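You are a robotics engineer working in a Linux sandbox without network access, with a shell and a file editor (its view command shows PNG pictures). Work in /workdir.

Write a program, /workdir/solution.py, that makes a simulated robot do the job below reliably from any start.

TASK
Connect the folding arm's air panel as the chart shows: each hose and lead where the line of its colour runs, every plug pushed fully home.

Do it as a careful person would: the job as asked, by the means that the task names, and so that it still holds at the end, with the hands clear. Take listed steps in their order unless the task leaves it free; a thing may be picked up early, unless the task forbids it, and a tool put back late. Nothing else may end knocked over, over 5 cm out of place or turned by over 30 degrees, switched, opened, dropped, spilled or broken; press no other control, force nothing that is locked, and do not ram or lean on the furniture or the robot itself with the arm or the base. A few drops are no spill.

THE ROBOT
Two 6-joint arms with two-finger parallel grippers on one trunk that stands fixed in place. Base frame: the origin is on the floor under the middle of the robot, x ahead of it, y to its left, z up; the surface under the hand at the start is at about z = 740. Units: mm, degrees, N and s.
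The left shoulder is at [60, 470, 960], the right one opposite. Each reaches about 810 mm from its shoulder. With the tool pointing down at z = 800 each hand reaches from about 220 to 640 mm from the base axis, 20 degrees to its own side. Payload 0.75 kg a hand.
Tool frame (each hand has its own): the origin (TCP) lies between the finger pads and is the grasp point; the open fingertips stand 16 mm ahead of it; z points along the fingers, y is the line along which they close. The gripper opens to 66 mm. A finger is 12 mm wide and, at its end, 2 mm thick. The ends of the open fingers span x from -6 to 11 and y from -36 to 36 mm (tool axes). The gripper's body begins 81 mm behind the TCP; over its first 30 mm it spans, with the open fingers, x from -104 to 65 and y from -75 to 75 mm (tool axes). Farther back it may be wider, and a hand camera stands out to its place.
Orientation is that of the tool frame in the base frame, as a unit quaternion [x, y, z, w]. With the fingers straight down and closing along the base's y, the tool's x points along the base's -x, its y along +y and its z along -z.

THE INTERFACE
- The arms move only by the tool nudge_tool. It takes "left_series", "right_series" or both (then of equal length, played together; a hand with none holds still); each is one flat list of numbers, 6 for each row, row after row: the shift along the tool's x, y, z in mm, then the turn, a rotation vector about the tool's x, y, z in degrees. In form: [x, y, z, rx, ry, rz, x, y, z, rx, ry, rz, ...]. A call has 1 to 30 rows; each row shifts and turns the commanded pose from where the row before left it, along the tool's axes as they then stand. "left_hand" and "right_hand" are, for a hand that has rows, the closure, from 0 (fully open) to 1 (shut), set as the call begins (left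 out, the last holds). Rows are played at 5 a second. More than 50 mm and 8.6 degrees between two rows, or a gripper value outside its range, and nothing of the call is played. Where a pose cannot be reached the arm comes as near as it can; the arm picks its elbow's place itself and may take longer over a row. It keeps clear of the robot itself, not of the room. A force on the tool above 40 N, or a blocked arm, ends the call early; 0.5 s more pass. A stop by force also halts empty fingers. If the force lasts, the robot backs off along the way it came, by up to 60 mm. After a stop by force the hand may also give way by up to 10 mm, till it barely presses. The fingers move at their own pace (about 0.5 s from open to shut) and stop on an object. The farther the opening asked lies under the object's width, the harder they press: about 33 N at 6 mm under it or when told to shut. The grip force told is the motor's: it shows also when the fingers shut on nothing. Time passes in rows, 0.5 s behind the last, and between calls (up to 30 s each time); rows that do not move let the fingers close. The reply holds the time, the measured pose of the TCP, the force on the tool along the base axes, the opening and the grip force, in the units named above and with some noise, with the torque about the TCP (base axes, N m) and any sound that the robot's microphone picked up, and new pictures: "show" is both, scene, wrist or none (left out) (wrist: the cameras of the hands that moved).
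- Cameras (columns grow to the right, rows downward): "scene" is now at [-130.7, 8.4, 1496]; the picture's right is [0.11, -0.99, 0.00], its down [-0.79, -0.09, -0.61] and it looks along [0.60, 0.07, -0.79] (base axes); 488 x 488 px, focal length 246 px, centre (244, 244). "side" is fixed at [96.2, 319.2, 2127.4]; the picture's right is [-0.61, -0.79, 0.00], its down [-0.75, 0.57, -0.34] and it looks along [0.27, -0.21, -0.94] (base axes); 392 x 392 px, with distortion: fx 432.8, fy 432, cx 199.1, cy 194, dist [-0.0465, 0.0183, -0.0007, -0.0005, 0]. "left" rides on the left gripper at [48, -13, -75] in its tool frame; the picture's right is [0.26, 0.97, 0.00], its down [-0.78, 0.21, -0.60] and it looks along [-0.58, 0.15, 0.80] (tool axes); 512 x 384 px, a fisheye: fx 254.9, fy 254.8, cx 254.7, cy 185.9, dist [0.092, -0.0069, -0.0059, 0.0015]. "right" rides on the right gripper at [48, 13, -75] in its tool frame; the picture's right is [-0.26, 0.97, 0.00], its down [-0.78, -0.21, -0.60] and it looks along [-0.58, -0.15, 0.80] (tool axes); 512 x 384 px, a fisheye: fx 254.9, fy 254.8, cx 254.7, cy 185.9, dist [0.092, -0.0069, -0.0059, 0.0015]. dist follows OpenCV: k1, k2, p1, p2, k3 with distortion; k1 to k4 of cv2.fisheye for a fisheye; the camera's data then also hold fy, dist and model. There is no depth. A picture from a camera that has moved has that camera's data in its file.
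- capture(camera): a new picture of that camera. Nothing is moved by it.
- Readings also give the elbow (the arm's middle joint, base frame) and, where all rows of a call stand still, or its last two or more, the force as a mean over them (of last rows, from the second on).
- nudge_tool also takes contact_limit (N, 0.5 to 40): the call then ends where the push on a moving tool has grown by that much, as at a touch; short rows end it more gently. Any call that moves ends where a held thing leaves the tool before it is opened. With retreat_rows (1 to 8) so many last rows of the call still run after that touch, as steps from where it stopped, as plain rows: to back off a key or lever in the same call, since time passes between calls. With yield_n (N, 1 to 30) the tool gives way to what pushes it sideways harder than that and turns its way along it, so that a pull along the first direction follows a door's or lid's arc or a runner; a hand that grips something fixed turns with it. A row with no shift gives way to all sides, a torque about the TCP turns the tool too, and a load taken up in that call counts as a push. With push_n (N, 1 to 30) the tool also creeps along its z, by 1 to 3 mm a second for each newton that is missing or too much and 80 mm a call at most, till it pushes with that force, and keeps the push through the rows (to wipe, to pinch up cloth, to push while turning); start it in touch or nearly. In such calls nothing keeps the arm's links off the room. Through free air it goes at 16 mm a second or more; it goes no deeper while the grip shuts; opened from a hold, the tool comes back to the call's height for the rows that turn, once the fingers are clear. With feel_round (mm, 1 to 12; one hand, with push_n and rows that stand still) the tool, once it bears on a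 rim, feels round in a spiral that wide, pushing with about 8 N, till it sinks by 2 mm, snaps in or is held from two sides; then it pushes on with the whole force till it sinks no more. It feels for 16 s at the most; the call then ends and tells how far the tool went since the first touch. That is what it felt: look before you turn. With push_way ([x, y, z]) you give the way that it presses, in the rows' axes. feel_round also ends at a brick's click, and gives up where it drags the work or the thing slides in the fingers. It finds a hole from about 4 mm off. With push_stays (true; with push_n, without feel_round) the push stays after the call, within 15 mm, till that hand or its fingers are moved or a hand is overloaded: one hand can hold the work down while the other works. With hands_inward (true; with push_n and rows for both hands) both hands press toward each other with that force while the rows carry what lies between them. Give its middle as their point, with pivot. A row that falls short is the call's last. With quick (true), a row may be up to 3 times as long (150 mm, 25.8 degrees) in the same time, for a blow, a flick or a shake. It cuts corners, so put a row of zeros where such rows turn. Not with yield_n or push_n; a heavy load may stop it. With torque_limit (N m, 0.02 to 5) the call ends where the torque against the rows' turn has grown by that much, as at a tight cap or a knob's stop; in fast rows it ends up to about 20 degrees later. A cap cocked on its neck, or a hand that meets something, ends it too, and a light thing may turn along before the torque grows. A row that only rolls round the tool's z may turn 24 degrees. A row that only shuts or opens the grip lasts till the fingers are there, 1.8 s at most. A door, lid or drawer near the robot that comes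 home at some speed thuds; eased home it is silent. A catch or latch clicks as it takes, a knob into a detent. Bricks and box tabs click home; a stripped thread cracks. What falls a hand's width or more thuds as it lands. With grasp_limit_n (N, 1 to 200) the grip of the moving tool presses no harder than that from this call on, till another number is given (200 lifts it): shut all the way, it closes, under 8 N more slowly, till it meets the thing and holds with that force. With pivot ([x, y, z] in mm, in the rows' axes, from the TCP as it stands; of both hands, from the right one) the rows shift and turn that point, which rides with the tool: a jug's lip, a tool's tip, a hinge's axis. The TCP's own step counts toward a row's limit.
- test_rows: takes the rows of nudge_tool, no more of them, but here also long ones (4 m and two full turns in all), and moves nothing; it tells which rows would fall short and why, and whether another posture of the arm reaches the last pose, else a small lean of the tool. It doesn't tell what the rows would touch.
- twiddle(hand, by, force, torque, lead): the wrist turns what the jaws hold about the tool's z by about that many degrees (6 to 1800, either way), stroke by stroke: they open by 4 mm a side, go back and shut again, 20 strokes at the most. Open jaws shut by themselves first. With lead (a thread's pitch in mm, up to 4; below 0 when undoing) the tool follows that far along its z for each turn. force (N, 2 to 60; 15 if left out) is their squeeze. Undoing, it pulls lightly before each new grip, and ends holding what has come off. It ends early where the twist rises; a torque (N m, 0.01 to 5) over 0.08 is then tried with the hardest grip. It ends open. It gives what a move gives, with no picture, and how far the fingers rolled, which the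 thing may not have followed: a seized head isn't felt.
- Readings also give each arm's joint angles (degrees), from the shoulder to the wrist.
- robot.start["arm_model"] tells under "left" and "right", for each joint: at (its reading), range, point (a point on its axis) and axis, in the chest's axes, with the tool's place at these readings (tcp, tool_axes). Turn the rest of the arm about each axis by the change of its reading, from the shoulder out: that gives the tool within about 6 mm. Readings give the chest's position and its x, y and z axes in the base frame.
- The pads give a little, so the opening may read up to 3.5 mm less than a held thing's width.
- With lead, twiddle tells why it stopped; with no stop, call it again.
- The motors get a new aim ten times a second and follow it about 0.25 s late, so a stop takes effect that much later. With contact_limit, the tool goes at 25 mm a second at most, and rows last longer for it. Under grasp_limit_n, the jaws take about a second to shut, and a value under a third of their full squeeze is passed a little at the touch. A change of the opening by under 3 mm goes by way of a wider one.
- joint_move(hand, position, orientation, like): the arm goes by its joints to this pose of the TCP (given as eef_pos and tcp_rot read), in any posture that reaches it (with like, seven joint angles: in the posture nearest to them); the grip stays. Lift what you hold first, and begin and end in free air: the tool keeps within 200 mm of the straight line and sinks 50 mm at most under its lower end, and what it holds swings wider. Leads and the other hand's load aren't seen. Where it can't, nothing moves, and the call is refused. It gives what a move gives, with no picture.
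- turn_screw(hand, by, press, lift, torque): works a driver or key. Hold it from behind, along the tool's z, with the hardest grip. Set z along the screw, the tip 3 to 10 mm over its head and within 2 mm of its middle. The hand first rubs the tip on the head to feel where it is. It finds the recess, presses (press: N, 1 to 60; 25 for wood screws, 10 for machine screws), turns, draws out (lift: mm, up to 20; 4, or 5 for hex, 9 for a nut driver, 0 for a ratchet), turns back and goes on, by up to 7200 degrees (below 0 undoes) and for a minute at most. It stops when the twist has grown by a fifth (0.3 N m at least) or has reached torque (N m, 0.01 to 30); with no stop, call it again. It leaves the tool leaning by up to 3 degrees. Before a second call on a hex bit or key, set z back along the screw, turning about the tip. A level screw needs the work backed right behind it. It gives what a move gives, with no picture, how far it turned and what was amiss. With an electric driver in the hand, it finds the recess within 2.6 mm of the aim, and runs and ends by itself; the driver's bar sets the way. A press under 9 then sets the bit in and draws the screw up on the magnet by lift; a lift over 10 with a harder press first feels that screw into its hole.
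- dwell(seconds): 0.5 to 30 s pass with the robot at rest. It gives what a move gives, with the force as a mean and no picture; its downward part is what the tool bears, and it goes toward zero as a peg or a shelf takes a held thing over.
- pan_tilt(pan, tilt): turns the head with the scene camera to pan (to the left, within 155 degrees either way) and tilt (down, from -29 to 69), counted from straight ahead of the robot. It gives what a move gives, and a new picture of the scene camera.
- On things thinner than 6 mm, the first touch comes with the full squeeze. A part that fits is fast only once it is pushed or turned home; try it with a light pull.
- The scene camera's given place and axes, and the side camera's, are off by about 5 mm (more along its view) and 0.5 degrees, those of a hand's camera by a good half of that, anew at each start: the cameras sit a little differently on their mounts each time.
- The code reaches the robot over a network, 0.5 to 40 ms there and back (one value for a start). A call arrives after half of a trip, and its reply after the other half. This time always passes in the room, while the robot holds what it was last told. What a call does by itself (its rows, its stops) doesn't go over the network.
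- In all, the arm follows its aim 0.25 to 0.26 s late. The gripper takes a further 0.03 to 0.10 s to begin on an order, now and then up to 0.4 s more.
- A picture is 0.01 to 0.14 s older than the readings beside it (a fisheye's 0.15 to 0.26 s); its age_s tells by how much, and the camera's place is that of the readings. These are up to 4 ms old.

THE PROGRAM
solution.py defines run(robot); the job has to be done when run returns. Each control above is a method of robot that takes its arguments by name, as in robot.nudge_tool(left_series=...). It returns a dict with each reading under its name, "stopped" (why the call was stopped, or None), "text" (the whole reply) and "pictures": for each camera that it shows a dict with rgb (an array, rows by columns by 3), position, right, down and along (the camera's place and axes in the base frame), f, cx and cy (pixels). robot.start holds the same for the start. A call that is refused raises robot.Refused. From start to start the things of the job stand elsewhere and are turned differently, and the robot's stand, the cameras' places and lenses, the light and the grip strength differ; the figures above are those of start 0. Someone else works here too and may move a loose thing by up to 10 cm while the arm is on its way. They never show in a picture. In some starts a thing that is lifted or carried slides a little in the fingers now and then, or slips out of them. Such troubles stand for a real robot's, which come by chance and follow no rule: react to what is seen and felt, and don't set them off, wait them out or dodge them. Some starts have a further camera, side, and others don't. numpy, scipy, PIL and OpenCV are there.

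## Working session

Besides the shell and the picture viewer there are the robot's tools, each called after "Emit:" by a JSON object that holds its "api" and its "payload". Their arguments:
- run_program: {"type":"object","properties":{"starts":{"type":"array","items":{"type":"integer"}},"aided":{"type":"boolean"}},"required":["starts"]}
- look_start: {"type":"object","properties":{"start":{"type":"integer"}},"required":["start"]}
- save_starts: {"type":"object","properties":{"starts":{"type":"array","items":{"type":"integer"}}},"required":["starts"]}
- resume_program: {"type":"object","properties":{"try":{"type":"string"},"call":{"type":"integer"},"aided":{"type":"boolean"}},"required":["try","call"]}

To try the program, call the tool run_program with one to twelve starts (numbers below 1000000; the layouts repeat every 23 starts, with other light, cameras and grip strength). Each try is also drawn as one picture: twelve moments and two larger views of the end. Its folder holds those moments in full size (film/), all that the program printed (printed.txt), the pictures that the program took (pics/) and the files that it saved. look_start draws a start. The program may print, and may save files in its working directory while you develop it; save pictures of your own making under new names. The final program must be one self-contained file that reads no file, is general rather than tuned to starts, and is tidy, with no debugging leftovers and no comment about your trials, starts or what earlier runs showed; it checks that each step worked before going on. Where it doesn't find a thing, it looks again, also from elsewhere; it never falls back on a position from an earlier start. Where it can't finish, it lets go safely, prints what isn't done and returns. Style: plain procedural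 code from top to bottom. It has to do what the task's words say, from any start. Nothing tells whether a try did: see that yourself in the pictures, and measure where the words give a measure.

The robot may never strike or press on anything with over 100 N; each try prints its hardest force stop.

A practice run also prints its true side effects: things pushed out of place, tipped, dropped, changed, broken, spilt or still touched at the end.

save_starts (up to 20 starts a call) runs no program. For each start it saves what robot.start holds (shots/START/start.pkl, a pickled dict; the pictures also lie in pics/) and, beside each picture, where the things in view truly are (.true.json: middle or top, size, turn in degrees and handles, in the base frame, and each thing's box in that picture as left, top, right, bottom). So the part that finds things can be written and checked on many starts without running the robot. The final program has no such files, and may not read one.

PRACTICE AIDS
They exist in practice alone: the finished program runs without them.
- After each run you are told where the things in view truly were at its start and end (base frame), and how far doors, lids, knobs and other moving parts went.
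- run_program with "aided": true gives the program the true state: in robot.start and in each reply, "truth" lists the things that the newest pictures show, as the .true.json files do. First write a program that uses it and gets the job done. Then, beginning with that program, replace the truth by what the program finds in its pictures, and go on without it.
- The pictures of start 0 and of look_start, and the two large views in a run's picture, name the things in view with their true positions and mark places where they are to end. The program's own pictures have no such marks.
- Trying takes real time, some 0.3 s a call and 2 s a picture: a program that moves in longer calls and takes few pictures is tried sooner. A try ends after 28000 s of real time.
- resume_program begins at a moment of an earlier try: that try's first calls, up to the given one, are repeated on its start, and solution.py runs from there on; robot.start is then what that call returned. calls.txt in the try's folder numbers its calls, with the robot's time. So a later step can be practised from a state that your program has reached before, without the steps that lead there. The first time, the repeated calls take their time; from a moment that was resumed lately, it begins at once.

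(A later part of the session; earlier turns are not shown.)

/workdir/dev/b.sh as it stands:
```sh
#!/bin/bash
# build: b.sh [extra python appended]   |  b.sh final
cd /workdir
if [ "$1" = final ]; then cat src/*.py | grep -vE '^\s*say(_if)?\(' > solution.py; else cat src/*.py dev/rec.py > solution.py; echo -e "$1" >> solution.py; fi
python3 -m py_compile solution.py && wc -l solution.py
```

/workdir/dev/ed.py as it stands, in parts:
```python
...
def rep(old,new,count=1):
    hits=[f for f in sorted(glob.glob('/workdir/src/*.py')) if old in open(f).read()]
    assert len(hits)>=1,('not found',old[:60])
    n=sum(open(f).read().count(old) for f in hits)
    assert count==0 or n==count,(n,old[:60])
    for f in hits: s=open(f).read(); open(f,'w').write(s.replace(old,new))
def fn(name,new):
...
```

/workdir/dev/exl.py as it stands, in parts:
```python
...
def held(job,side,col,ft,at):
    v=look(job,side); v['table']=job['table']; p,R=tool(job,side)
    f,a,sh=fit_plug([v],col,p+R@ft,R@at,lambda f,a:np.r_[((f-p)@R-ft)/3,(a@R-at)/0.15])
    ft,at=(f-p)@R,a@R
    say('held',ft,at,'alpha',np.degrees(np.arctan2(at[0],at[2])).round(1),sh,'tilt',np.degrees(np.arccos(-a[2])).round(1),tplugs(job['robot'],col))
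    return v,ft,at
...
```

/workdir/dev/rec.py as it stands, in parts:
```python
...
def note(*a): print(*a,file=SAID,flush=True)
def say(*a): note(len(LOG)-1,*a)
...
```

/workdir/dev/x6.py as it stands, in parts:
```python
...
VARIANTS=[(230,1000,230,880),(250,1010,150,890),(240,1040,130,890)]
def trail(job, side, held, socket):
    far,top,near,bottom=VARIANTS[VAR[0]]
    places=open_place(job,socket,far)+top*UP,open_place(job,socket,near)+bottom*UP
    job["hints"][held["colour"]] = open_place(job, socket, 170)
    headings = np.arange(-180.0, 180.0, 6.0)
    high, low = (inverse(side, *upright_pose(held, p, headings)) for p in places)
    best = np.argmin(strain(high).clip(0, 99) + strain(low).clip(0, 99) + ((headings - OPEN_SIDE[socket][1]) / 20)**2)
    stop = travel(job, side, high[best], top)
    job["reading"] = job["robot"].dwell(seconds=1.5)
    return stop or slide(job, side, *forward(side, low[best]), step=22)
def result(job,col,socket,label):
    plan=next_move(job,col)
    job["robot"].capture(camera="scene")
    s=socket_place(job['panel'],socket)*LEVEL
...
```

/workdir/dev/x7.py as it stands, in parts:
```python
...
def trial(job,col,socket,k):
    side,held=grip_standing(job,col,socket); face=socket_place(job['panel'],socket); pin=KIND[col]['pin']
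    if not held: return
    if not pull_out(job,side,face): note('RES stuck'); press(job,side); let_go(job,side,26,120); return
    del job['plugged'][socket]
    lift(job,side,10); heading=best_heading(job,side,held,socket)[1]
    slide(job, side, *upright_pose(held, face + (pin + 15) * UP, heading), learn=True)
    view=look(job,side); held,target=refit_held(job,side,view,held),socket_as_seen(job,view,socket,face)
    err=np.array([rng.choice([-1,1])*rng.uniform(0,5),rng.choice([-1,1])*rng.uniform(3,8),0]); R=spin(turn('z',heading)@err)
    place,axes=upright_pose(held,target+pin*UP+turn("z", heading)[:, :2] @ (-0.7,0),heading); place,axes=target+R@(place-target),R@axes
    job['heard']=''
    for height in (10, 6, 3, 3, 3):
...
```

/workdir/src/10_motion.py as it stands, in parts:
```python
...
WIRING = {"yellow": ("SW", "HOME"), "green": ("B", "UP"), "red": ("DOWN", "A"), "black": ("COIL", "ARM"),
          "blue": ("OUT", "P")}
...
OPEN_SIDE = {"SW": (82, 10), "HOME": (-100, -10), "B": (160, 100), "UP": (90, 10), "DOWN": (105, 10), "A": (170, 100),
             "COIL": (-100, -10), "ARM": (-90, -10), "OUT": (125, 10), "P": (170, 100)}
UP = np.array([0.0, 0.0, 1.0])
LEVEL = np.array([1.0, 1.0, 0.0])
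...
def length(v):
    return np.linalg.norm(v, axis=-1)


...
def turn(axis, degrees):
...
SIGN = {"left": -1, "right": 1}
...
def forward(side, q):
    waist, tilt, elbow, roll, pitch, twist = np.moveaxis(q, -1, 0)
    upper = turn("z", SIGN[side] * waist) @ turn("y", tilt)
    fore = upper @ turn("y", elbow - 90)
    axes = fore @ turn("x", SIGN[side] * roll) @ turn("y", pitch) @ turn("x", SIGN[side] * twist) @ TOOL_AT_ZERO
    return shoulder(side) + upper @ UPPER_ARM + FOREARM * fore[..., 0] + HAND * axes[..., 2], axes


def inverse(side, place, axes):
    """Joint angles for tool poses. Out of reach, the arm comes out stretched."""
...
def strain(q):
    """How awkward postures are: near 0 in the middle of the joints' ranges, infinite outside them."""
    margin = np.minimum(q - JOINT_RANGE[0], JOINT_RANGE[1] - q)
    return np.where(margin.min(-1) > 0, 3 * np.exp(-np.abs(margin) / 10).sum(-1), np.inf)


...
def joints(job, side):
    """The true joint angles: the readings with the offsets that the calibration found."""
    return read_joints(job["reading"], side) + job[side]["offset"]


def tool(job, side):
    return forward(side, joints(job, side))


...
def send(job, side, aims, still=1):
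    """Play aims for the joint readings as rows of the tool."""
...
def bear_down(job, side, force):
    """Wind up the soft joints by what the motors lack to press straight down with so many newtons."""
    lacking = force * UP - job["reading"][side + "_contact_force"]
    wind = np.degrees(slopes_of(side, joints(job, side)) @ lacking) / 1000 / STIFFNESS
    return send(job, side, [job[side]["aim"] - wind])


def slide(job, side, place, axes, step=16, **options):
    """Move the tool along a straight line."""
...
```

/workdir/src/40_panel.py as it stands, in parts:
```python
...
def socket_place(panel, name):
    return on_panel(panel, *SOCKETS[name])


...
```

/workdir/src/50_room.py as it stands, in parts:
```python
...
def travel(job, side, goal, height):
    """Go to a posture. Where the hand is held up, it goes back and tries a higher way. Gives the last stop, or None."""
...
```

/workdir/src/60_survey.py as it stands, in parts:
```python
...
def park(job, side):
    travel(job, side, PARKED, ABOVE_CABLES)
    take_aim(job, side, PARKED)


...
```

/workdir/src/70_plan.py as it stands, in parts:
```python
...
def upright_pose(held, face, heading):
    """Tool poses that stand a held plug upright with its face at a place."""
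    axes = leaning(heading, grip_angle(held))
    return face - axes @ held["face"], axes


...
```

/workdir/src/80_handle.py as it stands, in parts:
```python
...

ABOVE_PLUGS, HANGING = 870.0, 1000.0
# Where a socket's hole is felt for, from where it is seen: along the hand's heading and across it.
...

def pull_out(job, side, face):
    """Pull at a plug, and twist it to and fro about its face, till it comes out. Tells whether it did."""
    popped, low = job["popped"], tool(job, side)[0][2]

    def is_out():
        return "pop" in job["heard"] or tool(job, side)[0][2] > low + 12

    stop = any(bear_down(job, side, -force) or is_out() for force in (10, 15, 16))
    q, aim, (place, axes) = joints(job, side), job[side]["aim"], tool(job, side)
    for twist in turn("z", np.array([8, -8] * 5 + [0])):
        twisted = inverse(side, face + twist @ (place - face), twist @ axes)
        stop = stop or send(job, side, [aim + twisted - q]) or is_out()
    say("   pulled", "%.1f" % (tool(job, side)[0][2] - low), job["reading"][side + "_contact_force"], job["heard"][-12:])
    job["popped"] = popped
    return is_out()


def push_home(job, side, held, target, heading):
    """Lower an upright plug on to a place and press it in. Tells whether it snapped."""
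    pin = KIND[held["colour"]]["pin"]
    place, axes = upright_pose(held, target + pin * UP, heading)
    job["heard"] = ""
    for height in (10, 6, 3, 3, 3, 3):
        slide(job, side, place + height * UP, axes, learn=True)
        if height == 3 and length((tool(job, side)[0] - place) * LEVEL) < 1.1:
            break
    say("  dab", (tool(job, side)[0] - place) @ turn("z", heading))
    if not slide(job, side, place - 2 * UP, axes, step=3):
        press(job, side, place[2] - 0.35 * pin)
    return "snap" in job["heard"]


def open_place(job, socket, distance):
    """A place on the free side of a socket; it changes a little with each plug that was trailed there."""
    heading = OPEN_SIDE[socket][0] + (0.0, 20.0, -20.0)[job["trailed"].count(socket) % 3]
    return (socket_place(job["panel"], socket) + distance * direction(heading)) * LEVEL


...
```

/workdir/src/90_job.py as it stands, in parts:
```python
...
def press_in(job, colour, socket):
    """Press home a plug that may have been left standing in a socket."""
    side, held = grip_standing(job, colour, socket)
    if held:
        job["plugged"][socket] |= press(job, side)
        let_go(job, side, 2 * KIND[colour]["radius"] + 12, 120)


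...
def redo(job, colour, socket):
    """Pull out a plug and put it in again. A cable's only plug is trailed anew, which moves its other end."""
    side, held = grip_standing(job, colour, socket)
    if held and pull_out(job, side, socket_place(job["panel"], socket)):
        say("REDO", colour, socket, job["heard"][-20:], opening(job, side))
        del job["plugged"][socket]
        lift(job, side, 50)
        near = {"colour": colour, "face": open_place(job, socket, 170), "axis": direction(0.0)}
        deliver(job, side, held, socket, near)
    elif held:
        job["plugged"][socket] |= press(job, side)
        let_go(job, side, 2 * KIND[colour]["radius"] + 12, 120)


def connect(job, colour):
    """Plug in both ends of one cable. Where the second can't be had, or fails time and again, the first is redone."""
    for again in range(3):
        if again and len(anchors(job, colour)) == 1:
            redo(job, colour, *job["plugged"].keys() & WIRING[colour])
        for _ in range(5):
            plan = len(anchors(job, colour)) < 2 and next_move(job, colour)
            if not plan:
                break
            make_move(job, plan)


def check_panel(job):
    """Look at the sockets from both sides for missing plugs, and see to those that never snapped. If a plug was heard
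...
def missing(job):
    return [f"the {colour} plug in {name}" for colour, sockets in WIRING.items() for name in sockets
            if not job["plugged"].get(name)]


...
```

```bash
cd /workdir; cat src/50_room.py src/60_survey.py
```

```text
# ---------------------------------------------------------------- room to move
# Boxes on the table, in the panel's axes: from and to toward the back, from and to toward the left, top, and how
# far the front leans back for each mm of height.

PLATE = (-50, 175, -45, 322, 744, 0)
BLOCKS = [(-29, 22, -25, 305, 785, 0), (90, 153, -30, 305, 785, 0), (-18, 45, 265, 301, 800, 0)]
# Balls that fill the hand, in the tool's axes: x, y, z, radius. A finger's y counts from its pad.
FINGER = np.array([[0, 1, 10, 4], [0, 4, -6, 8], [0, 8, -25, 13], [0, 13, -50, 19], [0, 17, -72, 22]])
BODY = np.array([[0, -50, -105, 26], [0, 0, -105, 26], [0, 50, -105, 26], [48, -13, -92, 20], [48, 13, -92, 20],
                 [-50, 0, -125, 24], [-88, -10, -122, 22], [-88, 10, -122, 22], [0, 0, -150, 36], [0, 0, -200, 40]])


def distance_to(panel, boxes, points):
    back, left, z = np.moveaxis(in_panel(panel, points)[..., None], -2, 0)
    near, far, right_end, left_end, top, slope = np.array(boxes, float).T
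    gaps = (np.maximum(near + slope * (z - TABLE_Z) - back, back - far),
            np.maximum(right_end - left, left - left_end), z - top)
    return (np.sqrt(sum(gap.clip(0)**2 for gap in gaps)) + np.max(gaps, axis=0).clip(None, 0)).min(-1)


def standing(job):
    """The boxes of the panel's blocks, the chart and the plugs in their sockets."""
    return BLOCKS + job["chart"] + [(back - 8, back + 8, left - 8, left + 8, SOCKET_Z + BARREL + TAIL + 8, 0)
                                    for back, left in (SOCKETS[name] for name in job["plugged"])]


def clearance(job, place, axes, width):
    """The room left round the hand at tool poses: to the panel, its plugs, the table and what stands about it.
    The fingers' ends need less, so that their room counts threefold."""
    finger = FINGER + [0, width / 2, 0, 0]
    balls = np.vstack([finger, finger * [1, -1, 1, 1], BODY])
    points = place[..., None, :] + balls[:, :3] @ np.swapaxes(axes, -1, -2)
    x, _, z = np.moveaxis(points, -1, 0)
    things = distance_to(job["panel"], standing(job), points)
    table = np.where(balls[:, 2] < -80, z - TABLE_Z, np.inf)
    own_stand = np.hypot((x - 180).clip(0), (z - 835).clip(0))
    far_side = np.hypot((735 - x).clip(0), (z - 850).clip(0))
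    room = np.min([things, table, own_stand, far_side], axis=0) - balls[:, 3]
    return np.min(room * np.where(balls[:, 2] > -30, 3, 1), axis=-1)


def trouble(job, side, place, axes, width):
    """What speaks against coming down on tool poses from above: infinite where it can't be done."""
    cost = np.maximum(strain(inverse(side, place, axes)), strain(inverse(side, place + HOVER * UP, axes)))
    able = np.isfinite(cost)
    room = clearance(job, place[able], axes[able], width)
    cost[able] += np.where(room > -1, 8 * np.exp(-room / 7), np.inf)
    return cost


def way_to(job, side, goal, height):
    """Postures on the way to one: the wrist turns evenly and the tool keeps at a height."""
    q = joints(job, side)
    (p0, p1), _ = forward(side, np.array([q, goal]))
    count = int(max(length(p1 - p0) / 30, np.abs(goal - q).max() / 7)) + 2
    shares = np.linspace(0, 1, count + 1)[1:, None]
    bulge = np.minimum(5 * np.minimum(shares, 1 - shares), 1) * min(length(p1 - p0) / 100 + count / 20, 1)
    line = p0 + shares * (p1 - p0)
    line += bulge * (height - line[:, 2:]).clip(0) * UP
    best = -np.inf, None
    for detour in (0, 40, 80):
        path = q + shares * (goal - q)
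        for _ in range(6):
            path = np.array([nudged(side, *pair, 3) for pair in zip(path, line + bulge * [-detour, 0, detour / 3])])
            path[:, 2] = np.maximum(path[:, 2], JOINT_RANGE[0, 2] - 3)
        room = min(clearance(job, *forward(side, path), job[side]["width"]).min(), 15) - detour / 20
        best = max(best, (room, list(path)), key=lambda way: way[0])
    say_if(best[0] < 8, "  travel", side, goal.round(), count, "room %.0f" % best[0])
    return best[1]


def travel(job, side, goal, height):
    """Go to a posture. Where the hand is held up, it goes back and tries a higher way. Gives the last stop, or None."""
    for higher in (0, 70, 140):
        if not job[side]["sure"]:
            take_aim(job, side, joints(job, side))
        path = [joints(job, side)] + way_to(job, side, goal, height + higher)
        stop = follow(job, side, path[1:])
        if not stop:
            return None
        follow(job, side, path[np.argmin(length(np.array(path) - joints(job, side)))::-1])
        lift(job, side, 50)
    return stop


# ---------------------------------------------------------------- looking about

EYE, GAZE = np.array([48.0, 0, -75]), unit(np.array([-0.3, 0, 1]))
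TABLE = level_grid(np.array([480.0, 0, TABLE_Z + 3]), 600, 5)[60:175]
ABOVE_CABLES = 980.0


def viewing(side, target, distance, off_heading, lean, roll):
    """Postures in which a hand's camera sees a place just above its fingers."""
    heading = bearing(target - shoulder(side)) + SIGN[side] * off_heading
    axes = leaning(heading, lean) @ turn("z", SIGN[side] * roll)
    return inverse(side, target - axes @ (EYE + distance * GAZE), axes)


def use_arm(job, side):
    """Park the other arm, so that this one has the table to itself."""
    for other in SIGN:
        if other != side and np.abs(joints(job, other) - PARKED).max() > 8:
            park(job, other)


def swing_to(job, side, q):
    if not take_aim(job, side, q):
        travel(job, side, q, ABOVE_CABLES)


def park(job, side):
    travel(job, side, PARKED, ABOVE_CABLES)
    take_aim(job, side, PARKED)


def survey_panel(job, side):
    """Look at the sockets from postures that differ in each joint of the wrist. Gives the number of good views."""
    good = 0
    for look_from in ((240, 0, 15, 0), (240, -55, 40, 0), (240, 55, 45, 0), (230, 0, 20, 90), (230, 40, 40, 160),
                      (230, -35, 30, 130)):
        middle = on_panel(job["panel"], 50, 134)
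        targets = middle + np.arange(20, 200, 20)[:, None] * unit((shoulder(side) - middle) * LEVEL)
        postures = [q for q in viewing(side, targets, *look_from) if q[2] > 50 and np.isfinite(strain(q))]
        if postures:
            swing_to(job, side, postures[0])
            view = look(job, side)
            doubt = (12, 12, 6, 3, 3, 3) if job["sightings"] else (30, 30, 6, 3, 3, 6)
            rings = locate(view, job["panel"], SOCKETS, doubt)[1]
            if len(rings) >= 4:
                job["sightings"].append((view["taken"], rings))
                calibrate(job)
                good += 1
            say_if(len(rings) < 6, "survey", side, postures[0].round(), len(rings))
    swing_to(job, side, PARKED)
    return good


def find_panel(job):
    """Find the panel with the head, turning it if need be, and measure it with both hands."""
    for side in SIGN:
        swing_to(job, side, PARKED)
    for pan, tilt in ((0, 45), (15, 55), (-15, 35)):
        view = view_of(job["robot"].pan_tilt(pan=pan, tilt=tilt)["pictures"]["scene"])
        view["table"] = table_colour(view, job["left"]["table"])
        job["panel"], job["sightings"] = guess_panel(view), []
        if job["panel"] is not None and all(survey_panel(job, side) >= 3 for side in SIGN):
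            return True
    return False


def loose_places(job, colour):
    """A test of where a loose plug may be seen: not through anything that stands there, nor before the like colour."""
    solid = BLOCKS + job["chart"] + [(-50, 145, -30, 327, 815, 0)] * (colour == "black")

    def possible(points, eye):
        x, y, z = np.moveaxis(points, -1, 0)
        rays = unit(eye - points)
        sight_lines = points[..., None, :] + np.arange(0, 70, 12)[:, None] * rays[..., None, :]
        clear = distance_to(job["panel"], solid, sight_lines).min(-1) > -7
        for anchor in anchors(job, colour):
            clear &= (length(np.cross(anchor + BARREL / 2 * UP - eye, rays)) > 15) & (length(points - anchor) < 400)
        return clear & (x > 190) & (x < 790) & (np.abs(y) < 650) & (z > TABLE_Z - 8) & (z < 830)

    return possible


def note_cables(job, view):
    """Mark on a map of the table where cables lie, as far as the view shows it."""
    pixels = project(view, TABLE)
    seen = in_picture(view, pixels) & (length(TABLE - view["position"]) < 450)
    seen &= read(likeness(view, "black"), pixels) < 0.2
    for colour, marks in job["cables"].items():
        marks[seen] = read(likeness(view, colour), pixels)[seen] > 0.4


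def look_down(job, target):
    """Take a picture of a place on the table with the arm that does so at most ease."""
    off_heading, lean = lattice([-40, -20, 0, 20, 40], [0, 15, 30, 45])
    ways = []
    for side in SIGN:
        postures = viewing(side, target, 290, off_heading, lean, 0)
        cost = strain(postures) + (lean / 20)**2 + (off_heading / 30)**2 + length(target - shoulder(side)) / 100
        cost += 100 * (clearance(job, *forward(side, postures), 66) < 20)
        ways.append((cost.min(), side, postures[cost.argmin()]))
    cost, side, q = min(ways)
    if cost > 100:
        return None
    use_arm(job, side)
    job[side]["width"] = 66
    travel(job, side, q, ABOVE_CABLES)
    view = look(job, side)
    note_cables(job, view)
    return view


def measure_chart(job, views):
    """Boxes round the two halves of the chart, from where the views show paper behind the panel."""
    back, left = np.meshgrid(np.arange(190.0, 350, 4), np.arange(-200.0, 520, 10))
    paper = np.zeros(back.shape, bool)
    for view in views:
        pixels = project(view, on_panel(job["panel"], back, left, TABLE_Z))
        light = np.log((read(view["image"], pixels) + 4) / view["table"])
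        paper |= (light[..., 2] - light[..., 0] > 0.08) & (light[..., 2] > 0)
    paper = ndimage.binary_opening(paper, np.ones((3, 4)))
    feet, lefts = back[0, paper.argmax(1)][paper.any(1)], left[paper.any(1), 0]
    if len(feet) > 15:
        at_foot = feet < np.percentile(feet, 25) + 35
        feet, lefts = feet[at_foot], lefts[at_foot]
        middle = (lefts[0] + lefts[-1]) / 2
        job["chart"] = [(np.median(feet[lefts < middle]), 500, middle - 220, middle, 1010, 0.45),
                        (np.median(feet[lefts >= middle]), 500, middle, middle + 220, 1010, 0.45)]
    say("chart", job["chart"], len(feet))


def search(job, colour, hint):
    """Look for the loose plugs of a colour from the hinted place outward, and give those of each view."""
    x, y = lattice([290, 420, 550, 660], np.arange(-420, 421, 210))
    targets = sorted(np.stack([x, y, TABLE_Z + 0 * x], -1), key=lambda target: length(target - hint))
    targets = [target for target in targets if all(length(target - anchor) < 300 for anchor in anchors(job, colour))]
    for target in [hint * LEVEL + TABLE_Z * UP] + targets:
        view = look_down(job, target)
        plugs = find_plugs(view, colour, loose_places(job, colour)) if view else []
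        say("search", colour, target.round(), shown(plugs), tplugs(job["robot"], colour))
        yield plugs
```

```bash
cd /workdir/dev; cat ed.py; cat > e.py <<'EOF'
from ed import *
rep("ABOVE_PLUGS, HANGING = 870.0, 1000.0","ABOVE_PLUGS, HANGING = 870.0, 1040.0")
fn("trail",'''def trail(job, side, held, socket):
    """Lift a first plug till its cable hangs free, and lay the other end down on the socket's open side."""
    places = open_place(job, socket, 240) + HANGING * UP, open_place(job, socket, 130) + (ABOVE_PLUGS + 20) * UP
    job["hints"][held["colour"]] = open_place(job, socket, 170)
    job["trailed"].append(socket)
    headings = np.arange(-180.0, 180.0, 6.0)
    high, low = (inverse(side, *upright_pose(held, place, headings)) for place in places)
    best = np.argmin(strain(high).clip(0, 99) + strain(low).clip(0, 99) + ((headings - OPEN_SIDE[socket][1]) / 20)**2)
    say(" trail", places[0], headings[best], strain(high[best]), strain(low[best]))
    stop = travel(job, side, high[best], HANGING)
    job["reading"] = job["robot"].dwell(seconds=1.5)
    return stop or slide(job, side, *forward(side, low[best]), step=22)
''')
fn("press",'''def twist(job, side, face, times, enough):
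    """Twist a plug to and fro about its face, under the load that it bears, till that is enough."""
    q, aim, (place, axes) = joints(job, side), job[side]["aim"], tool(job, side)
    for roll in turn("z", np.array([8, -8] * times)):
        if send(job, side, [aim + inverse(side, face + roll @ (place - face), roll @ axes) - q]):
            return
        if enough():
            break
    send(job, side, [aim])


def snapped(job):
    return "snap" in job["heard"]


def press(job, side, face, rim=np.inf):
    """Push a plug harder and harder, and twist it if it binds, till it has snapped and is against its stop. A tool
    that stays above a rim gives up early. Tells whether the plug snapped."""
    for force in (9, 13, 16, 19, 23):
        stop = bear_down(job, side, force)
        say("   push", force, "%.1f" % (tool(job, side)[0][2] - min(rim, 800)), job["reading"][side + "_contact_force"], job["heard"][-12:])
        if stop or (force > 14 and tool(job, side)[0][2] > rim and not snapped(job)):
            break
        if force > 18 and not snapped(job):
            twist(job, side, face, 3, lambda: snapped(job))
            say("   twisted", "%.1f" % (tool(job, side)[0][2] - min(rim, 800)), job["heard"][-12:])
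        if snapped(job):
            bear_down(job, side, force + 3)
            break
    bear_down(job, side, 0)
    return snapped(job)
''')
fn("pull_out",'''def pull_out(job, side, face):
    """Pull at a plug, and twist it if it holds, till it comes out. Tells whether it did."""
    popped, low = job["popped"], tool(job, side)[0][2]

    def is_out():
        return "pop" in job["heard"] or tool(job, side)[0][2] > low + 12

    if not any(bear_down(job, side, -force) or is_out() for force in (10, 15, 16)):
        twist(job, side, face, 5, is_out)
    say("   pulled", "%.1f" % (tool(job, side)[0][2] - low), job["reading"][side + "_contact_force"], job["heard"][-12:])
    job["popped"] = popped
    return is_out()
''')
rep('''    if not slide(job, side, place - 2 * UP, axes, step=3):
        press(job, side, place[2] - 0.35 * pin)
    return "snap" in job["heard"]
''','''    rim = place[2] - 0.35 * pin
    stop = slide(job, side, place - 2 * UP, axes, step=3)
    if not stop and not press(job, side, target, rim) and tool(job, side)[0][2] < rim:
        pull_out(job, side, target)
    return snapped(job)
''')
rep('''"""Lower an upright plug on to a place and press it in. Tells whether it snapped."""''','''"""Lower an upright plug on to a place and press it in. Tells whether it snapped; one that jams is drawn out."""''')
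rep('''    if held:
        job["plugged"][socket] |= press(job, side)
''','''    if held:
        job["plugged"][socket] |= press(job, side, socket_place(job["panel"], socket))
''')
rep('''    elif held:
        job["plugged"][socket] |= press(job, side)
''','''    elif held:
        job["plugged"][socket] |= press(job, side, socket_place(job["panel"], socket))
''')
rep("for again in range(3):","for again in range(5):")
EOF
python3 e.py; cat > x8.py <<'EOF'
def allz(job):
    job['robot'].capture(camera='scene')
    out=[]
    for c,ss in WIRING.items():
        for n in ss:
            s=socket_place(job['panel'],n)
            T=[t for t in job['robot'].truth if 'plug' in t['name'] and length((np.array(t['centre'])-s)*LEVEL)<10]
            out.append('%s:%s'%(n,'%s%d'%(T[0]['name'][0],T[0]['centre'][2]) if T else '-'))
    return ' '.join(out)
_run0=_run
def _run(robot):
    _run0(robot); job=JOB[0]
    note('RES before',allz(job),job['reading']['t'])
    job['popped']=True; check_panel(job)
    for side in SIGN: park(job,side)
    note('RES after ',allz(job),job['reading']['t'],missing(job),job['popped'])
EOF
cd ..; dev/b.sh "$(cat dev/x8.py)"; cat dev/r.sh
```

```text
import glob
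def rep(old,new,count=1):
    hits=[f for f in sorted(glob.glob('/workdir/src/*.py')) if old in open(f).read()]
    assert len(hits)>=1,('not found',old[:60])
    n=sum(open(f).read().count(old) for f in hits)
    assert count==0 or n==count,(n,old[:60])
    for f in hits: s=open(f).read(); open(f,'w').write(s.replace(old,new))
def fn(name,new):
    "replace a whole top-level function"
    import re
    for f in sorted(glob.glob('/workdir/src/*.py')):
        s=open(f).read(); m=re.search(r'^def %s\(.*?(?=\n\n\n|\n*\Z)'%name,s,re.S|re.M)
        if m:
            s=s[:m.start()]+new.strip('\n')+s[m.end():] if new else s[:m.start()]+s[m.end():].lstrip('\n')
            open(f,'w').write(s); return
    raise Exception(name)
1642 solution.py
#!/bin/bash
# r.sh run: one-line summaries
for d in $(ls -d /workdir/runs/$1_start* | sort -t t -k3 -n); do f=$d/said.txt; echo "== $(basename $d) $(head -1 $d/printed.txt | cut -c1-90)"
awk '/ PLAN /{ for(i=3;i<=NF;i++) if($i ~ /^[A-Z]+$/ && $(i+2) ~ /left|right/){ w=""; if($0~/ lean /) w="n"; if($0~/ leave /) w="v"; printf " %s:%.0f%s",$i,$(i+1),w; break}} / near  /{printf "(unseen)"} / missed /{printf "(miss)"} / dab /{printf "."} /REDO/{printf " REDO"} /STANDING/{printf " stand"} /limit|blocked/{printf "!"} /left the tool/{printf "(slip)"} /pop.}/{printf "(pop)"} /CHECK/{printf " CHECK%s",($3=="set()"?"":$3)} END{print ""}' $f; done
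```

Emit:
{"api": "run_program", "payload": {"starts": [200,201,202,203,204,205,206,207,208,209,210,211], "aided": true}}

```text
start 200: the program ran to its end; ended at 987 s after 701 calls; force stops 0; side effects: none; picture: runs/032_start200/film.png
truly, at the start (base frame, mm): blue hose middle [423.0, 440.0, 743.0]; blue hose plug middle [394.0, 331.0, 747.0], turned 171.0 degrees; blue hose plug middle [442.0, 329.0, 747.0], turned 172.0 degrees; red hose middle [520.0, 434.0, 743.0]; red hose plug middle [495.0, 325.0, 747.0], turned 7.0 degrees; red hose plug middle [543.0, 324.0, 747.0], turned 8.0 degrees; green hose middle [395.0, -223.0, 744.0]; green hose plug middle [329.0, -131.0, 747.0], turned -157.0 degrees; green hose plug middle [373.0, -112.0, 747.0], turned -157.0 degrees; black lead middle [423.0, -305.0, 743.0]; black lead plug middle [450.0, -198.0, 746.0], turned -18.0 degrees; black lead plug middle [493.0, -220.0, 746.0], turned -3.0 degrees; yellow lead middle [648.0, 433.0, 743.0]; yellow lead plug middle [655.0, 322.0, 746.0], turned 153.0 degrees; yellow lead plug middle [701.0, 335.0, 746.0], turned 123.0 degrees
truly, at the end (base frame, mm): blue hose middle [515.0, 117.0, 822.0]; blue hose plug middle [458.0, 72.0, 796.0], turned 132.0 degrees; blue hose plug middle [458.0, 150.0, 796.0], turned -157.0 degrees; red hose middle [527.0, 136.0, 809.0]; red hose plug middle [458.0, 24.0, 796.0], turned 141.0 degrees; red hose plug middle [580.0, 200.0, 796.0], turned 156.0 degrees; green hose middle [557.0, -2.0, 822.0]; green hose plug middle [458.0, -24.0, 796.0], turned 46.0 degrees; green hose plug middle [580.0, 86.0, 796.0], turned -138.0 degrees; black lead middle [532.0, -125.0, 806.0]; black lead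 plug middle [579.0, -97.0, 799.0], turned 129.0 degrees; black lead plug middle [458.0, -88.0, 798.0], turned -10.0 degrees; yellow lead middle [614.0, 42.0, 852.0]; yellow lead plug middle [580.0, -54.0, 798.0], turned 98.0 degrees; yellow lead plug middle [580.0, 143.0, 798.0], turned -169.0 degrees
All ten plugs are home.
real 1079 sim 987.2 None

start 201: the program ran to its end; ended at 1000 s after 689 calls; force stops 0; side effects: none; picture: runs/032_start201/film.png
truly, at the start (base frame, mm): blue hose middle [273.0, 335.0, 743.0]; blue hose plug middle [313.0, 229.0, 747.0], turned -153.0 degrees; blue hose plug middle [353.0, 255.0, 747.0], turned -152.0 degrees; red hose middle [522.0, 415.0, 743.0]; red hose plug middle [504.0, 304.0, 747.0], turned 10.0 degrees; red hose plug middle [552.0, 306.0, 747.0], turned 12.0 degrees; green hose middle [346.0, -214.0, 743.0]; green hose plug middle [319.0, -105.0, 747.0], turned 6.0 degrees; green hose plug middle [367.0, -103.0, 747.0], turned 11.0 degrees; black lead middle [544.0, -303.0, 743.0]; black lead plug middle [588.0, -202.0, 746.0], turned -28.0 degrees; black lead plug middle [627.0, -230.0, 746.0], turned -20.0 degrees; yellow lead middle [684.0, 415.0, 743.0]; yellow lead plug middle [654.0, 308.0, 746.0], turned 134.0 degrees; yellow lead plug middle [702.0, 305.0, 746.0], turned 104.0 degrees
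truly, at the end (base frame, mm): blue hose middle [515.0, 133.0, 823.0]; blue hose plug middle [458.0, 72.0, 796.0], turned 147.0 degrees; blue hose plug middle [458.0, 150.0, 796.0], turned -143.0 degrees; red hose middle [522.0, 130.0, 805.0]; red hose plug middle [458.0, 24.0, 796.0], turned 132.0 degrees; red hose plug middle [580.0, 200.0, 796.0], turned 179.0 degrees; green hose middle [557.0, 3.0, 856.0]; green hose plug middle [458.0, -24.0, 796.0], turned 84.0 degrees; green hose plug middle [580.0, 86.0, 796.0], turned 12.0 degrees; black lead middle [556.0, -80.0, 826.0]; black lead plug middle [579.0, -97.0, 799.0], turned 125.0 degrees; black lead plug middle [458.0, -88.0, 798.0], turned -24.0 degrees; yellow lead middle [614.0, 43.0, 852.0]; yellow lead plug middle [579.0, -54.0, 799.0], turned 76.0 degrees; yellow lead plug middle [580.0, 143.0, 798.0], turned -161.0 degrees
All ten plugs are home.
real 1058 sim 999.6 None

start 202: the program ran to its end; ended at 987 s after 697 calls; force stops 1, the hardest at 40 N; side effects: none; picture: runs/032_start202/film.png
truly, at the start (base frame, mm): blue hose middle [444.0, 408.0, 744.0]; blue hose plug middle [369.0, 329.0, 747.0], turned -27.0 degrees; blue hose plug middle [410.0, 296.0, 747.0], turned -28.0 degrees; red hose middle [478.0, 416.0, 744.0]; red hose plug middle [462.0, 299.0, 748.0], turned -172.0 degrees; red hose plug middle [514.0, 313.0, 747.0], turned 8.0 degrees; green hose middle [395.0, -287.0, 743.0]; green hose plug middle [336.0, -192.0, 747.0], turned 23.0 degrees; green hose plug middle [382.0, -176.0, 747.0], turned 29.0 degrees; black lead middle [614.0, -346.0, 743.0]; black lead plug middle [571.0, -244.0, 746.0], turned 18.0 degrees; black lead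 plug middle [618.0, -236.0, 746.0], turned 26.0 degrees; yellow lead middle [694.0, 410.0, 743.0]; yellow lead plug middle [629.0, 321.0, 746.0], turned 113.0 degrees; yellow lead plug middle [673.0, 301.0, 746.0], turned 84.0 degrees
truly, at the end (base frame, mm): blue hose middle [511.0, 110.0, 829.0]; blue hose plug middle [458.0, 72.0, 796.0], turned 151.0 degrees; blue hose plug middle [458.0, 150.0, 796.0], turned 5.0 degrees; red hose middle [519.0, 132.0, 805.0]; red hose plug middle [457.0, 24.0, 796.0], turned 146.0 degrees; red hose plug middle [580.0, 200.0, 796.0], turned 160.0 degrees; green hose middle [558.0, 2.0, 854.0]; green hose plug middle [458.0, -24.0, 796.0], turned 86.0 degrees; green hose plug middle [580.0, 86.0, 796.0], turned 19.0 degrees; black lead middle [561.0, -79.0, 827.0]; black lead plug middle [580.0, -97.0, 799.0], turned 99.0 degrees; black lead plug middle [458.0, -88.0, 798.0], turned -22.0 degrees; yellow lead middle [616.0, 42.0, 847.0]; yellow lead plug middle [580.0, -54.0, 798.0], turned 86.0 degrees; yellow lead plug middle [580.0, 142.0, 798.0], turned -159.0 degrees
All ten plugs are home.
real 1100 sim 986.7 1, the hardest at 40 N

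start 203: the program ran to its end; ended at 969 s after 684 calls; force stops 0; side effects: none; picture: runs/032_start203/film.png
truly, at the start (base frame, mm): blue hose middle [297.0, 315.0, 743.0]; blue hose plug middle [308.0, 203.0, 747.0], turned -168.0 degrees; blue hose plug middle [353.0, 217.0, 747.0], turned -168.0 degrees; red hose middle [537.0, 419.0, 743.0]; red hose plug middle [497.0, 313.0, 747.0], turned -1.0 degrees; red hose plug middle [544.0, 306.0, 747.0], turned 0.0 degrees; green hose middle [397.0, -299.0, 743.0]; green hose plug middle [351.0, -196.0, 747.0], turned 16.0 degrees; green hose plug middle [398.0, -186.0, 747.0], turned 21.0 degrees; black lead middle [627.0, -288.0, 743.0]; black lead plug middle [546.0, -212.0, 746.0], turned 42.0 degrees; black lead plug middle [586.0, -185.0, 746.0], turned 50.0 degrees; yellow lead middle [652.0, 416.0, 743.0]; yellow lead plug middle [602.0, 317.0, 746.0], turned 123.0 degrees; yellow lead plug middle [649.0, 305.0, 746.0], turned 93.0 degrees
truly, at the end (base frame, mm): blue hose middle [513.0, 115.0, 833.0]; blue hose plug middle [458.0, 72.0, 796.0], turned 148.0 degrees; blue hose plug middle [458.0, 150.0, 796.0], turned -140.0 degrees; red hose middle [531.0, 128.0, 807.0]; red hose plug middle [458.0, 24.0, 796.0], turned 124.0 degrees; red hose plug middle [580.0, 200.0, 796.0], turned -168.0 degrees; green hose middle [508.0, 31.0, 838.0]; green hose plug middle [458.0, -24.0, 796.0], turned 79.0 degrees; green hose plug middle [580.0, 86.0, 796.0], turned -94.0 degrees; black lead middle [559.0, -78.0, 828.0]; black lead plug middle [579.0, -97.0, 798.0], turned 104.0 degrees; black lead plug middle [458.0, -88.0, 798.0], turned -26.0 degrees; yellow lead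 middle [611.0, 44.0, 857.0]; yellow lead plug middle [579.0, -54.0, 799.0], turned 128.0 degrees; yellow lead plug middle [579.0, 143.0, 799.0], turned -160.0 degrees
All ten plugs are home.
real 1072 sim 968.8 None

start 204: the program ran to its end; ended at 966 s after 676 calls; force stops 0; side effects: none; picture: runs/032_start204/film.png
truly, at the start (base frame, mm): blue hose middle [357.0, 361.0, 743.0]; blue hose plug middle [305.0, 261.0, 747.0], turned 159.0 degrees; blue hose plug middle [352.0, 249.0, 747.0], turned 160.0 degrees; red hose middle [484.0, 481.0, 743.0]; red hose plug middle [486.0, 368.0, 747.0], turned 21.0 degrees; red hose plug middle [532.0, 379.0, 747.0], turned 22.0 degrees; green hose middle [268.0, -231.0, 743.0]; green hose plug middle [287.0, -120.0, 747.0], turned -18.0 degrees; green hose plug middle [331.0, -138.0, 747.0], turned -13.0 degrees; black lead middle [626.0, -285.0, 743.0]; black lead plug middle [549.0, -205.0, 746.0], turned 39.0 degrees; black lead plug middle [590.0, -180.0, 746.0], turned 47.0 degrees; yellow lead middle [631.0, 489.0, 743.0]; yellow lead plug middle [597.0, 383.0, 746.0], turned 132.0 degrees; yellow lead plug middle [645.0, 379.0, 746.0], turned 102.0 degrees
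truly, at the end (base frame, mm): blue hose middle [519.0, 172.0, 844.0]; blue hose plug middle [457.0, 122.0, 796.0], turned 144.0 degrees; blue hose plug middle [458.0, 200.0, 796.0], turned -158.0 degrees; red hose middle [528.0, 178.0, 807.0]; red hose plug middle [458.0, 74.0, 796.0], turned 134.0 degrees; red hose plug middle [580.0, 250.0, 796.0], turned -163.0 degrees; green hose middle [533.0, 88.0, 802.0]; green hose plug middle [458.0, 26.0, 796.0], turned 90.0 degrees; green hose plug middle [580.0, 136.0, 796.0], turned -115.0 degrees; black lead middle [563.0, -27.0, 826.0]; black lead plug middle [579.0, -47.0, 799.0], turned 110.0 degrees; black lead plug middle [458.0, -38.0, 798.0], turned -9.0 degrees; yellow lead middle [617.0, 93.0, 843.0]; yellow lead plug middle [580.0, -4.0, 798.0], turned 100.0 degrees; yellow lead plug middle [580.0, 193.0, 798.0], turned -143.0 degrees
All ten plugs are home.
real 1056 sim 966.4 None

start 205: the program ran to its end; ended at 1040 s after 722 calls; force stops 0; side effects: none; picture: runs/032_start205/film.png
truly, at the start (base frame, mm): blue hose middle [399.0, 318.0, 743.0]; blue hose plug middle [390.0, 205.0, 747.0], turned -178.0 degrees; blue hose plug middle [438.0, 212.0, 747.0], turned -177.0 degrees; red hose middle [496.0, 339.0, 743.0]; red hose plug middle [482.0, 227.0, 747.0], turned 12.0 degrees; red hose plug middle [529.0, 231.0, 747.0], turned 14.0 degrees; green hose middle [295.0, -332.0, 743.0]; green hose plug middle [280.0, -220.0, 747.0], turned -1.0 degrees; green hose plug middle [328.0, -224.0, 747.0], turned 5.0 degrees; black lead middle [577.0, -405.0, 743.0]; black lead plug middle [542.0, -300.0, 746.0], turned 14.0 degrees; black lead plug middle [589.0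, -295.0, 746.0], turned 22.0 degrees; yellow lead middle [585.0, 300.0, 743.0]; yellow lead plug middle [580.0, 190.0, 746.0], turned 147.0 degrees; yellow lead plug middle [627.0, 198.0, 746.0], turned 117.0 degrees
truly, at the end (base frame, mm): blue hose middle [516.0, 15.0, 846.0]; blue hose plug middle [458.0, -28.0, 796.0], turned 102.0 degrees; blue hose plug middle [458.0, 50.0, 796.0], turned -167.0 degrees; red hose middle [528.0, 25.0, 806.0]; red hose plug middle [458.0, -76.0, 796.0], turned 100.0 degrees; red hose plug middle [580.0, 100.0, 796.0], turned 180.0 degrees; green hose middle [546.0, -103.0, 829.0]; green hose plug middle [458.0, -124.0, 796.0], turned 90.0 degrees; green hose plug middle [580.0, -14.0, 796.0], turned 81.0 degrees; black lead middle [561.0, -195.0, 821.0]; black lead plug middle [580.0, -196.0, 798.0], turned 121.0 degrees; black lead plug middle [458.0, -188.0, 798.0], turned -16.0 degrees; yellow lead middle [569.0, -28.0, 813.0]; yellow lead plug middle [580.0, -154.0, 798.0], turned -148.0 degrees; yellow lead plug middle [579.0, 43.0, 800.0], turned -171.0 degrees
All ten plugs are home.
real 1163 sim 1039.5 None

start 206: the program ran to its end; ended at 1046 s after 734 calls; force stops 0; side effects: none; picture: runs/032_start206/film.png
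truly, at the start (base frame, mm): blue hose middle [455.0, 315.0, 743.0]; blue hose plug middle [378.0, 232.0, 747.0], turned 143.0 degrees; blue hose plug middle [419.0, 208.0, 747.0], turned 144.0 degrees; red hose middle [572.0, 290.0, 744.0]; red hose plug middle [493.0, 210.0, 747.0], turned 146.0 degrees; red hose plug middle [534.0, 184.0, 747.0], turned 143.0 degrees; green hose middle [323.0, -289.0, 743.0]; green hose plug middle [300.0, -178.0, 747.0], turned 3.0 degrees; green hose plug middle [348.0, -179.0, 747.0], turned 9.0 degrees; black lead middle [697.0, -380.0, 743.0]; black lead plug middle [628.0, -294.0, 746.0], turned 34.0 degrees; black lead plug middle [671.0, -273.0, 746.0], turned 42.0 degrees; yellow lead middle [636.0, 350.0, 743.0]; yellow lead plug middle [592.0, 249.0, 746.0], turned 122.0 degrees; yellow lead plug middle [639.0, 239.0, 746.0], turned 99.0 degrees; chart middle [788.0, 38.0, 873.0], turned -88.0 degrees
truly, at the end (base frame, mm): blue hose middle [518.0, 17.0, 838.0]; blue hose plug middle [458.0, -27.0, 796.0], turned 121.0 degrees; blue hose plug middle [458.0, 50.0, 796.0], turned -166.0 degrees; red hose middle [485.0, 21.0, 838.0]; red hose plug middle [395.0, 43.0, 749.0], turned -160.0 degrees; red hose plug middle [580.0, 100.0, 796.0], turned 25.0 degrees; green hose middle [547.0, -75.0, 810.0]; green hose plug middle [458.0, -124.0, 796.0], turned 80.0 degrees; green hose plug middle [580.0, -14.0, 796.0], turned -109.0 degrees; black lead middle [547.0, -212.0, 808.0]; black lead plug middle [580.0, -196.0, 798.0], turned 122.0 degrees; black lead plug middle [458.0, -188.0, 798.0], turned -65.0 degrees; yellow lead middle [556.0, -42.0, 795.0]; yellow lead plug middle [581.0, -154.0, 799.0], turned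 -121.0 degrees; yellow lead plug middle [579.0, 43.0, 798.0], turned 178.0 degrees
All ten plugs are home.
real 1123 sim 1046.4 None

start 207: the program ran to its end; ended at 1119 s after 776 calls; force stops 0; side effects: none; picture: runs/032_start207/film.png
truly, at the start (base frame, mm): blue hose middle [403.0, 392.0, 743.0]; blue hose plug middle [339.0, 300.0, 747.0], turned 150.0 degrees; blue hose plug middle [383.0, 281.0, 747.0], turned 149.0 degrees; red hose middle [471.0, 469.0, 746.0]; red hose plug middle [476.0, 354.0, 747.0], turned -168.0 degrees; red hose plug middle [517.0, 370.0, 747.0], turned -170.0 degrees; green hose middle [297.0, -237.0, 743.0]; green hose plug middle [342.0, -133.0, 747.0], turned -32.0 degrees; green hose plug middle [381.0, -162.0, 747.0], turned -27.0 degrees; black lead middle [647.0, -289.0, 743.0]; black lead plug middle [594.0, -192.0, 746.0], turned 24.0 degrees; black lead plug middle [640.0, -179.0, 746.0], turned 32.0 degrees; yellow lead middle [550.0, 445.0, 745.0]; yellow lead plug middle [591.0, 344.0, 746.0], turned 34.0 degrees; yellow lead plug middle [633.0, 370.0, 746.0], turned 35.0 degrees; chart middle [822.0, 214.0, 873.0], turned -91.0 degrees
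truly, at the end (base frame, mm): blue hose middle [511.0, 182.0, 819.0]; blue hose plug middle [458.0, 122.0, 796.0], turned 131.0 degrees; blue hose plug middle [458.0, 200.0, 796.0], turned -156.0 degrees; red hose middle [525.0, 173.0, 845.0]; red hose plug middle [580.0, 250.0, 796.0], turned 162.0 degrees; red hose plug middle [458.0, 74.0, 796.0], turned -11.0 degrees; green hose middle [538.0, 82.0, 804.0]; green hose plug middle [458.0, 26.0, 797.0], turned 114.0 degrees; green hose plug middle [580.0, 136.0, 796.0], turned -47.0 degrees; black lead middle [565.0, -30.0, 844.0]; black lead plug middle [580.0, -47.0, 798.0], turned 107.0 degrees; black lead plug middle [459.0, -38.0, 798.0], turned -16.0 degrees; yellow lead middle [606.0, 106.0, 846.0]; yellow lead plug middle [580.0, -3.0, 798.0], turned 85.0 degrees; yellow lead plug middle [579.0, 193.0, 799.0], turned -152.0 degrees
All ten plugs are home.
real 1216 sim 1118.8 None

start 208: the program ran to its end; ended at 1023 s after 708 calls; force stops 0; side effects: none; picture: runs/032_start208/film.png
truly, at the start (base frame, mm): blue hose middle [316.0, 299.0, 743.0]; blue hose plug middle [293.0, 188.0, 747.0], turned 175.0 degrees; blue hose plug middle [341.0, 189.0, 747.0], turned 176.0 degrees; red hose middle [484.0, 439.0, 743.0]; red hose plug middle [486.0, 326.0, 747.0], turned 21.0 degrees; red hose plug middle [533.0, 337.0, 747.0], turned 22.0 degrees; green hose middle [401.0, -220.0, 744.0]; green hose plug middle [326.0, -134.0, 747.0], turned 27.0 degrees; green hose plug middle [370.0, -114.0, 747.0], turned 46.0 degrees; black lead middle [450.0, -296.0, 743.0]; black lead plug middle [405.0, -195.0, 746.0], turned 18.0 degrees; black lead plug middle [452.0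, -185.0, 746.0], turned 32.0 degrees; yellow lead middle [628.0, 387.0, 743.0]; yellow lead plug middle [661.0, 282.0, 746.0], turned 167.0 degrees; yellow lead plug middle [702.0, 305.0, 746.0], turned 137.0 degrees
truly, at the end (base frame, mm): blue hose middle [518.0, 111.0, 827.0]; blue hose plug middle [458.0, 72.0, 796.0], turned 108.0 degrees; blue hose plug middle [458.0, 150.0, 796.0], turned -151.0 degrees; red hose middle [528.0, 129.0, 809.0]; red hose plug middle [458.0, 24.0, 796.0], turned 124.0 degrees; red hose plug middle [580.0, 200.0, 796.0], turned -172.0 degrees; green hose middle [562.0, 22.0, 824.0]; green hose plug middle [458.0, -24.0, 796.0], turned 83.0 degrees; green hose plug middle [580.0, 87.0, 796.0], turned -69.0 degrees; black lead middle [558.0, -84.0, 827.0]; black lead plug middle [580.0, -95.0, 799.0], turned 105.0 degrees; black lead plug middle [458.0, -88.0, 798.0], turned -26.0 degrees; yellow lead middle [563.0, 61.0, 799.0]; yellow lead plug middle [580.0, -55.0, 799.0], turned 152.0 degrees; yellow lead plug middle [581.0, 144.0, 801.0], turned -156.0 degrees
All ten plugs are home.
real 1074 sim 1023.0 None

start 209: the program ran to its end; ended at 1004 s after 715 calls; force stops 0; side effects: none; picture: runs/032_start209/film.png
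truly, at the start (base frame, mm): blue hose middle [364.0, 324.0, 743.0]; blue hose plug middle [286.0, 242.0, 747.0], turned 143.0 degrees; blue hose plug middle [327.0, 217.0, 747.0], turned 144.0 degrees; red hose middle [489.0, 451.0, 743.0]; red hose plug middle [472.0, 339.0, 747.0], turned 11.0 degrees; red hose plug middle [520.0, 342.0, 747.0], turned 13.0 degrees; green hose middle [408.0, -308.0, 743.0]; green hose plug middle [385.0, -197.0, 747.0], turned 4.0 degrees; green hose plug middle [433.0, -198.0, 747.0], turned 9.0 degrees; black lead middle [555.0, -336.0, 743.0]; black lead plug middle [497.0, -242.0, 746.0], turned 27.0 degrees; black lead plug middle [542.0, -226.0, 746.0], turned 35.0 degrees; yellow lead middle [590.0, 432.0, 743.0]; yellow lead plug middle [575.0, 323.0, 746.0], turned 142.0 degrees; yellow lead plug middle [623.0, 327.0, 746.0], turned 112.0 degrees
truly, at the end (base frame, mm): blue hose middle [517.0, 119.0, 822.0]; blue hose plug middle [458.0, 72.0, 796.0], turned 154.0 degrees; blue hose plug middle [458.0, 150.0, 796.0], turned -160.0 degrees; red hose middle [523.0, 128.0, 803.0]; red hose plug middle [458.0, 24.0, 796.0], turned 138.0 degrees; red hose plug middle [580.0, 200.0, 796.0], turned -167.0 degrees; green hose middle [547.0, 22.0, 820.0]; green hose plug middle [458.0, -24.0, 796.0], turned 96.0 degrees; green hose plug middle [580.0, 86.0, 796.0], turned -151.0 degrees; black lead middle [557.0, -76.0, 829.0]; black lead plug middle [579.0, -97.0, 799.0], turned 115.0 degrees; black lead plug middle [458.0, -88.0, 798.0], turned -8.0 degrees; yellow lead middle [615.0, 43.0, 848.0]; yellow lead plug middle [579.0, -54.0, 799.0], turned 89.0 degrees; yellow lead plug middle [580.0, 143.0, 798.0],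 turned -174.0 degrees
All ten plugs are home.
real 1066 sim 1004.5 None

start 210: the program ran to its end; ended at 974 s after 675 calls; force stops 0; side effects: none; picture: runs/032_start210/film.png
truly, at the start (base frame, mm): blue hose middle [399.0, 446.0, 743.0]; blue hose plug middle [398.0, 334.0, 747.0], turned -174.0 degrees; blue hose plug middle [445.0, 343.0, 747.0], turned -174.0 degrees; red hose middle [542.0, 417.0, 743.0]; red hose plug middle [501.0, 311.0, 747.0], turned -1.0 degrees; red hose plug middle [549.0, 304.0, 747.0], turned 0.0 degrees; green hose middle [434.0, -299.0, 743.0]; green hose plug middle [403.0, -191.0, 747.0], turned 8.0 degrees; green hose plug middle [451.0, -187.0, 747.0], turned 13.0 degrees; black lead middle [597.0, -323.0, 743.0]; black lead plug middle [576.0, -214.0, 746.0], turned 6.0 degrees; black lead plug middle [624.0, -215.0, 746.0], turned 14.0 degrees; yellow lead middle [674.0, 388.0, 743.0]; yellow lead plug middle [603.0, 304.0, 746.0], turned 110.0 degrees; yellow lead plug middle [646.0, 281.0, 746.0], turned 80.0 degrees
truly, at the end (base frame, mm): blue hose middle [511.0, 106.0, 821.0]; blue hose plug middle [457.0, 72.0, 796.0], turned 135.0 degrees; blue hose plug middle [458.0, 150.0, 796.0], turned -142.0 degrees; red hose middle [524.0, 128.0, 804.0]; red hose plug middle [458.0, 24.0, 796.0], turned 117.0 degrees; red hose plug middle [580.0, 200.0, 796.0], turned 161.0 degrees; green hose middle [562.0, 2.0, 850.0]; green hose plug middle [458.0, -24.0, 796.0], turned 75.0 degrees; green hose plug middle [580.0, 86.0, 796.0], turned -66.0 degrees; black lead middle [556.0, -84.0, 829.0]; black lead plug middle [579.0, -96.0, 798.0], turned 112.0 degrees; black lead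 plug middle [458.0, -88.0, 798.0], turned -18.0 degrees; yellow lead middle [618.0, 41.0, 844.0]; yellow lead plug middle [580.0, -54.0, 799.0], turned 81.0 degrees; yellow lead plug middle [580.0, 142.0, 799.0], turned -132.0 degrees
All ten plugs are home.
real 1065 sim 973.6 None

start 211: the program ran to its end; ended at 978 s after 679 calls; force stops 0; side effects: none; picture: runs/032_start211/film.png
truly, at the start (base frame, mm): blue hose middle [261.0, 278.0, 743.0]; blue hose plug middle [308.0, 175.0, 747.0], turned -149.0 degrees; blue hose plug middle [347.0, 204.0, 747.0], turned -148.0 degrees; red hose middle [424.0, 408.0, 743.0]; red hose plug middle [457.0, 300.0, 747.0], turned 37.0 degrees; red hose plug middle [499.0, 324.0, 747.0], turned 38.0 degrees; green hose middle [386.0, -242.0, 743.0]; green hose plug middle [321.0, -151.0, 747.0], turned 27.0 degrees; green hose plug middle [365.0, -132.0, 747.0], turned 33.0 degrees; black lead middle [516.0, -346.0, 743.0]; black lead plug middle [502.0, -237.0, 746.0], turned 3.0 degrees; black lead plug middle [550.0, -241.0, 746.0], turned 11.0 degrees; yellow lead middle [629.0, 398.0, 743.0]; yellow lead plug middle [670.0, 295.0, 746.0], turned 171.0 degrees; yellow lead plug middle [710.0, 322.0, 746.0], turned 141.0 degrees; chart middle [781.0, -44.0, 873.0], turned -104.0 degrees
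truly, at the end (base frame, mm): blue hose middle [517.0, 122.0, 816.0]; blue hose plug middle [458.0, 72.0, 796.0], turned 146.0 degrees; blue hose plug middle [458.0, 150.0, 796.0], turned -147.0 degrees; red hose middle [522.0, 131.0, 806.0]; red hose plug middle [458.0, 24.0, 796.0], turned 138.0 degrees; red hose plug middle [580.0, 200.0, 796.0], turned 149.0 degrees; green hose middle [532.0, 21.0, 812.0]; green hose plug middle [458.0, -24.0, 796.0], turned 98.0 degrees; green hose plug middle [580.0, 86.0, 796.0], turned 140.0 degrees; black lead middle [556.0, -79.0, 827.0]; black lead plug middle [580.0, -96.0, 798.0], turned 132.0 degrees; black lead plug middle [458.0, -88.0, 798.0], turned -16.0 degrees; yellow lead middle [613.0, 45.0, 858.0]; yellow lead plug middle [580.0, -54.0, 799.0], turned 118.0 degrees; yellow lead plug middle [580.0, 143.0, 798.0], turned -167.0 degrees
All ten plugs are home.
real 1078 sim 978.1 None
```

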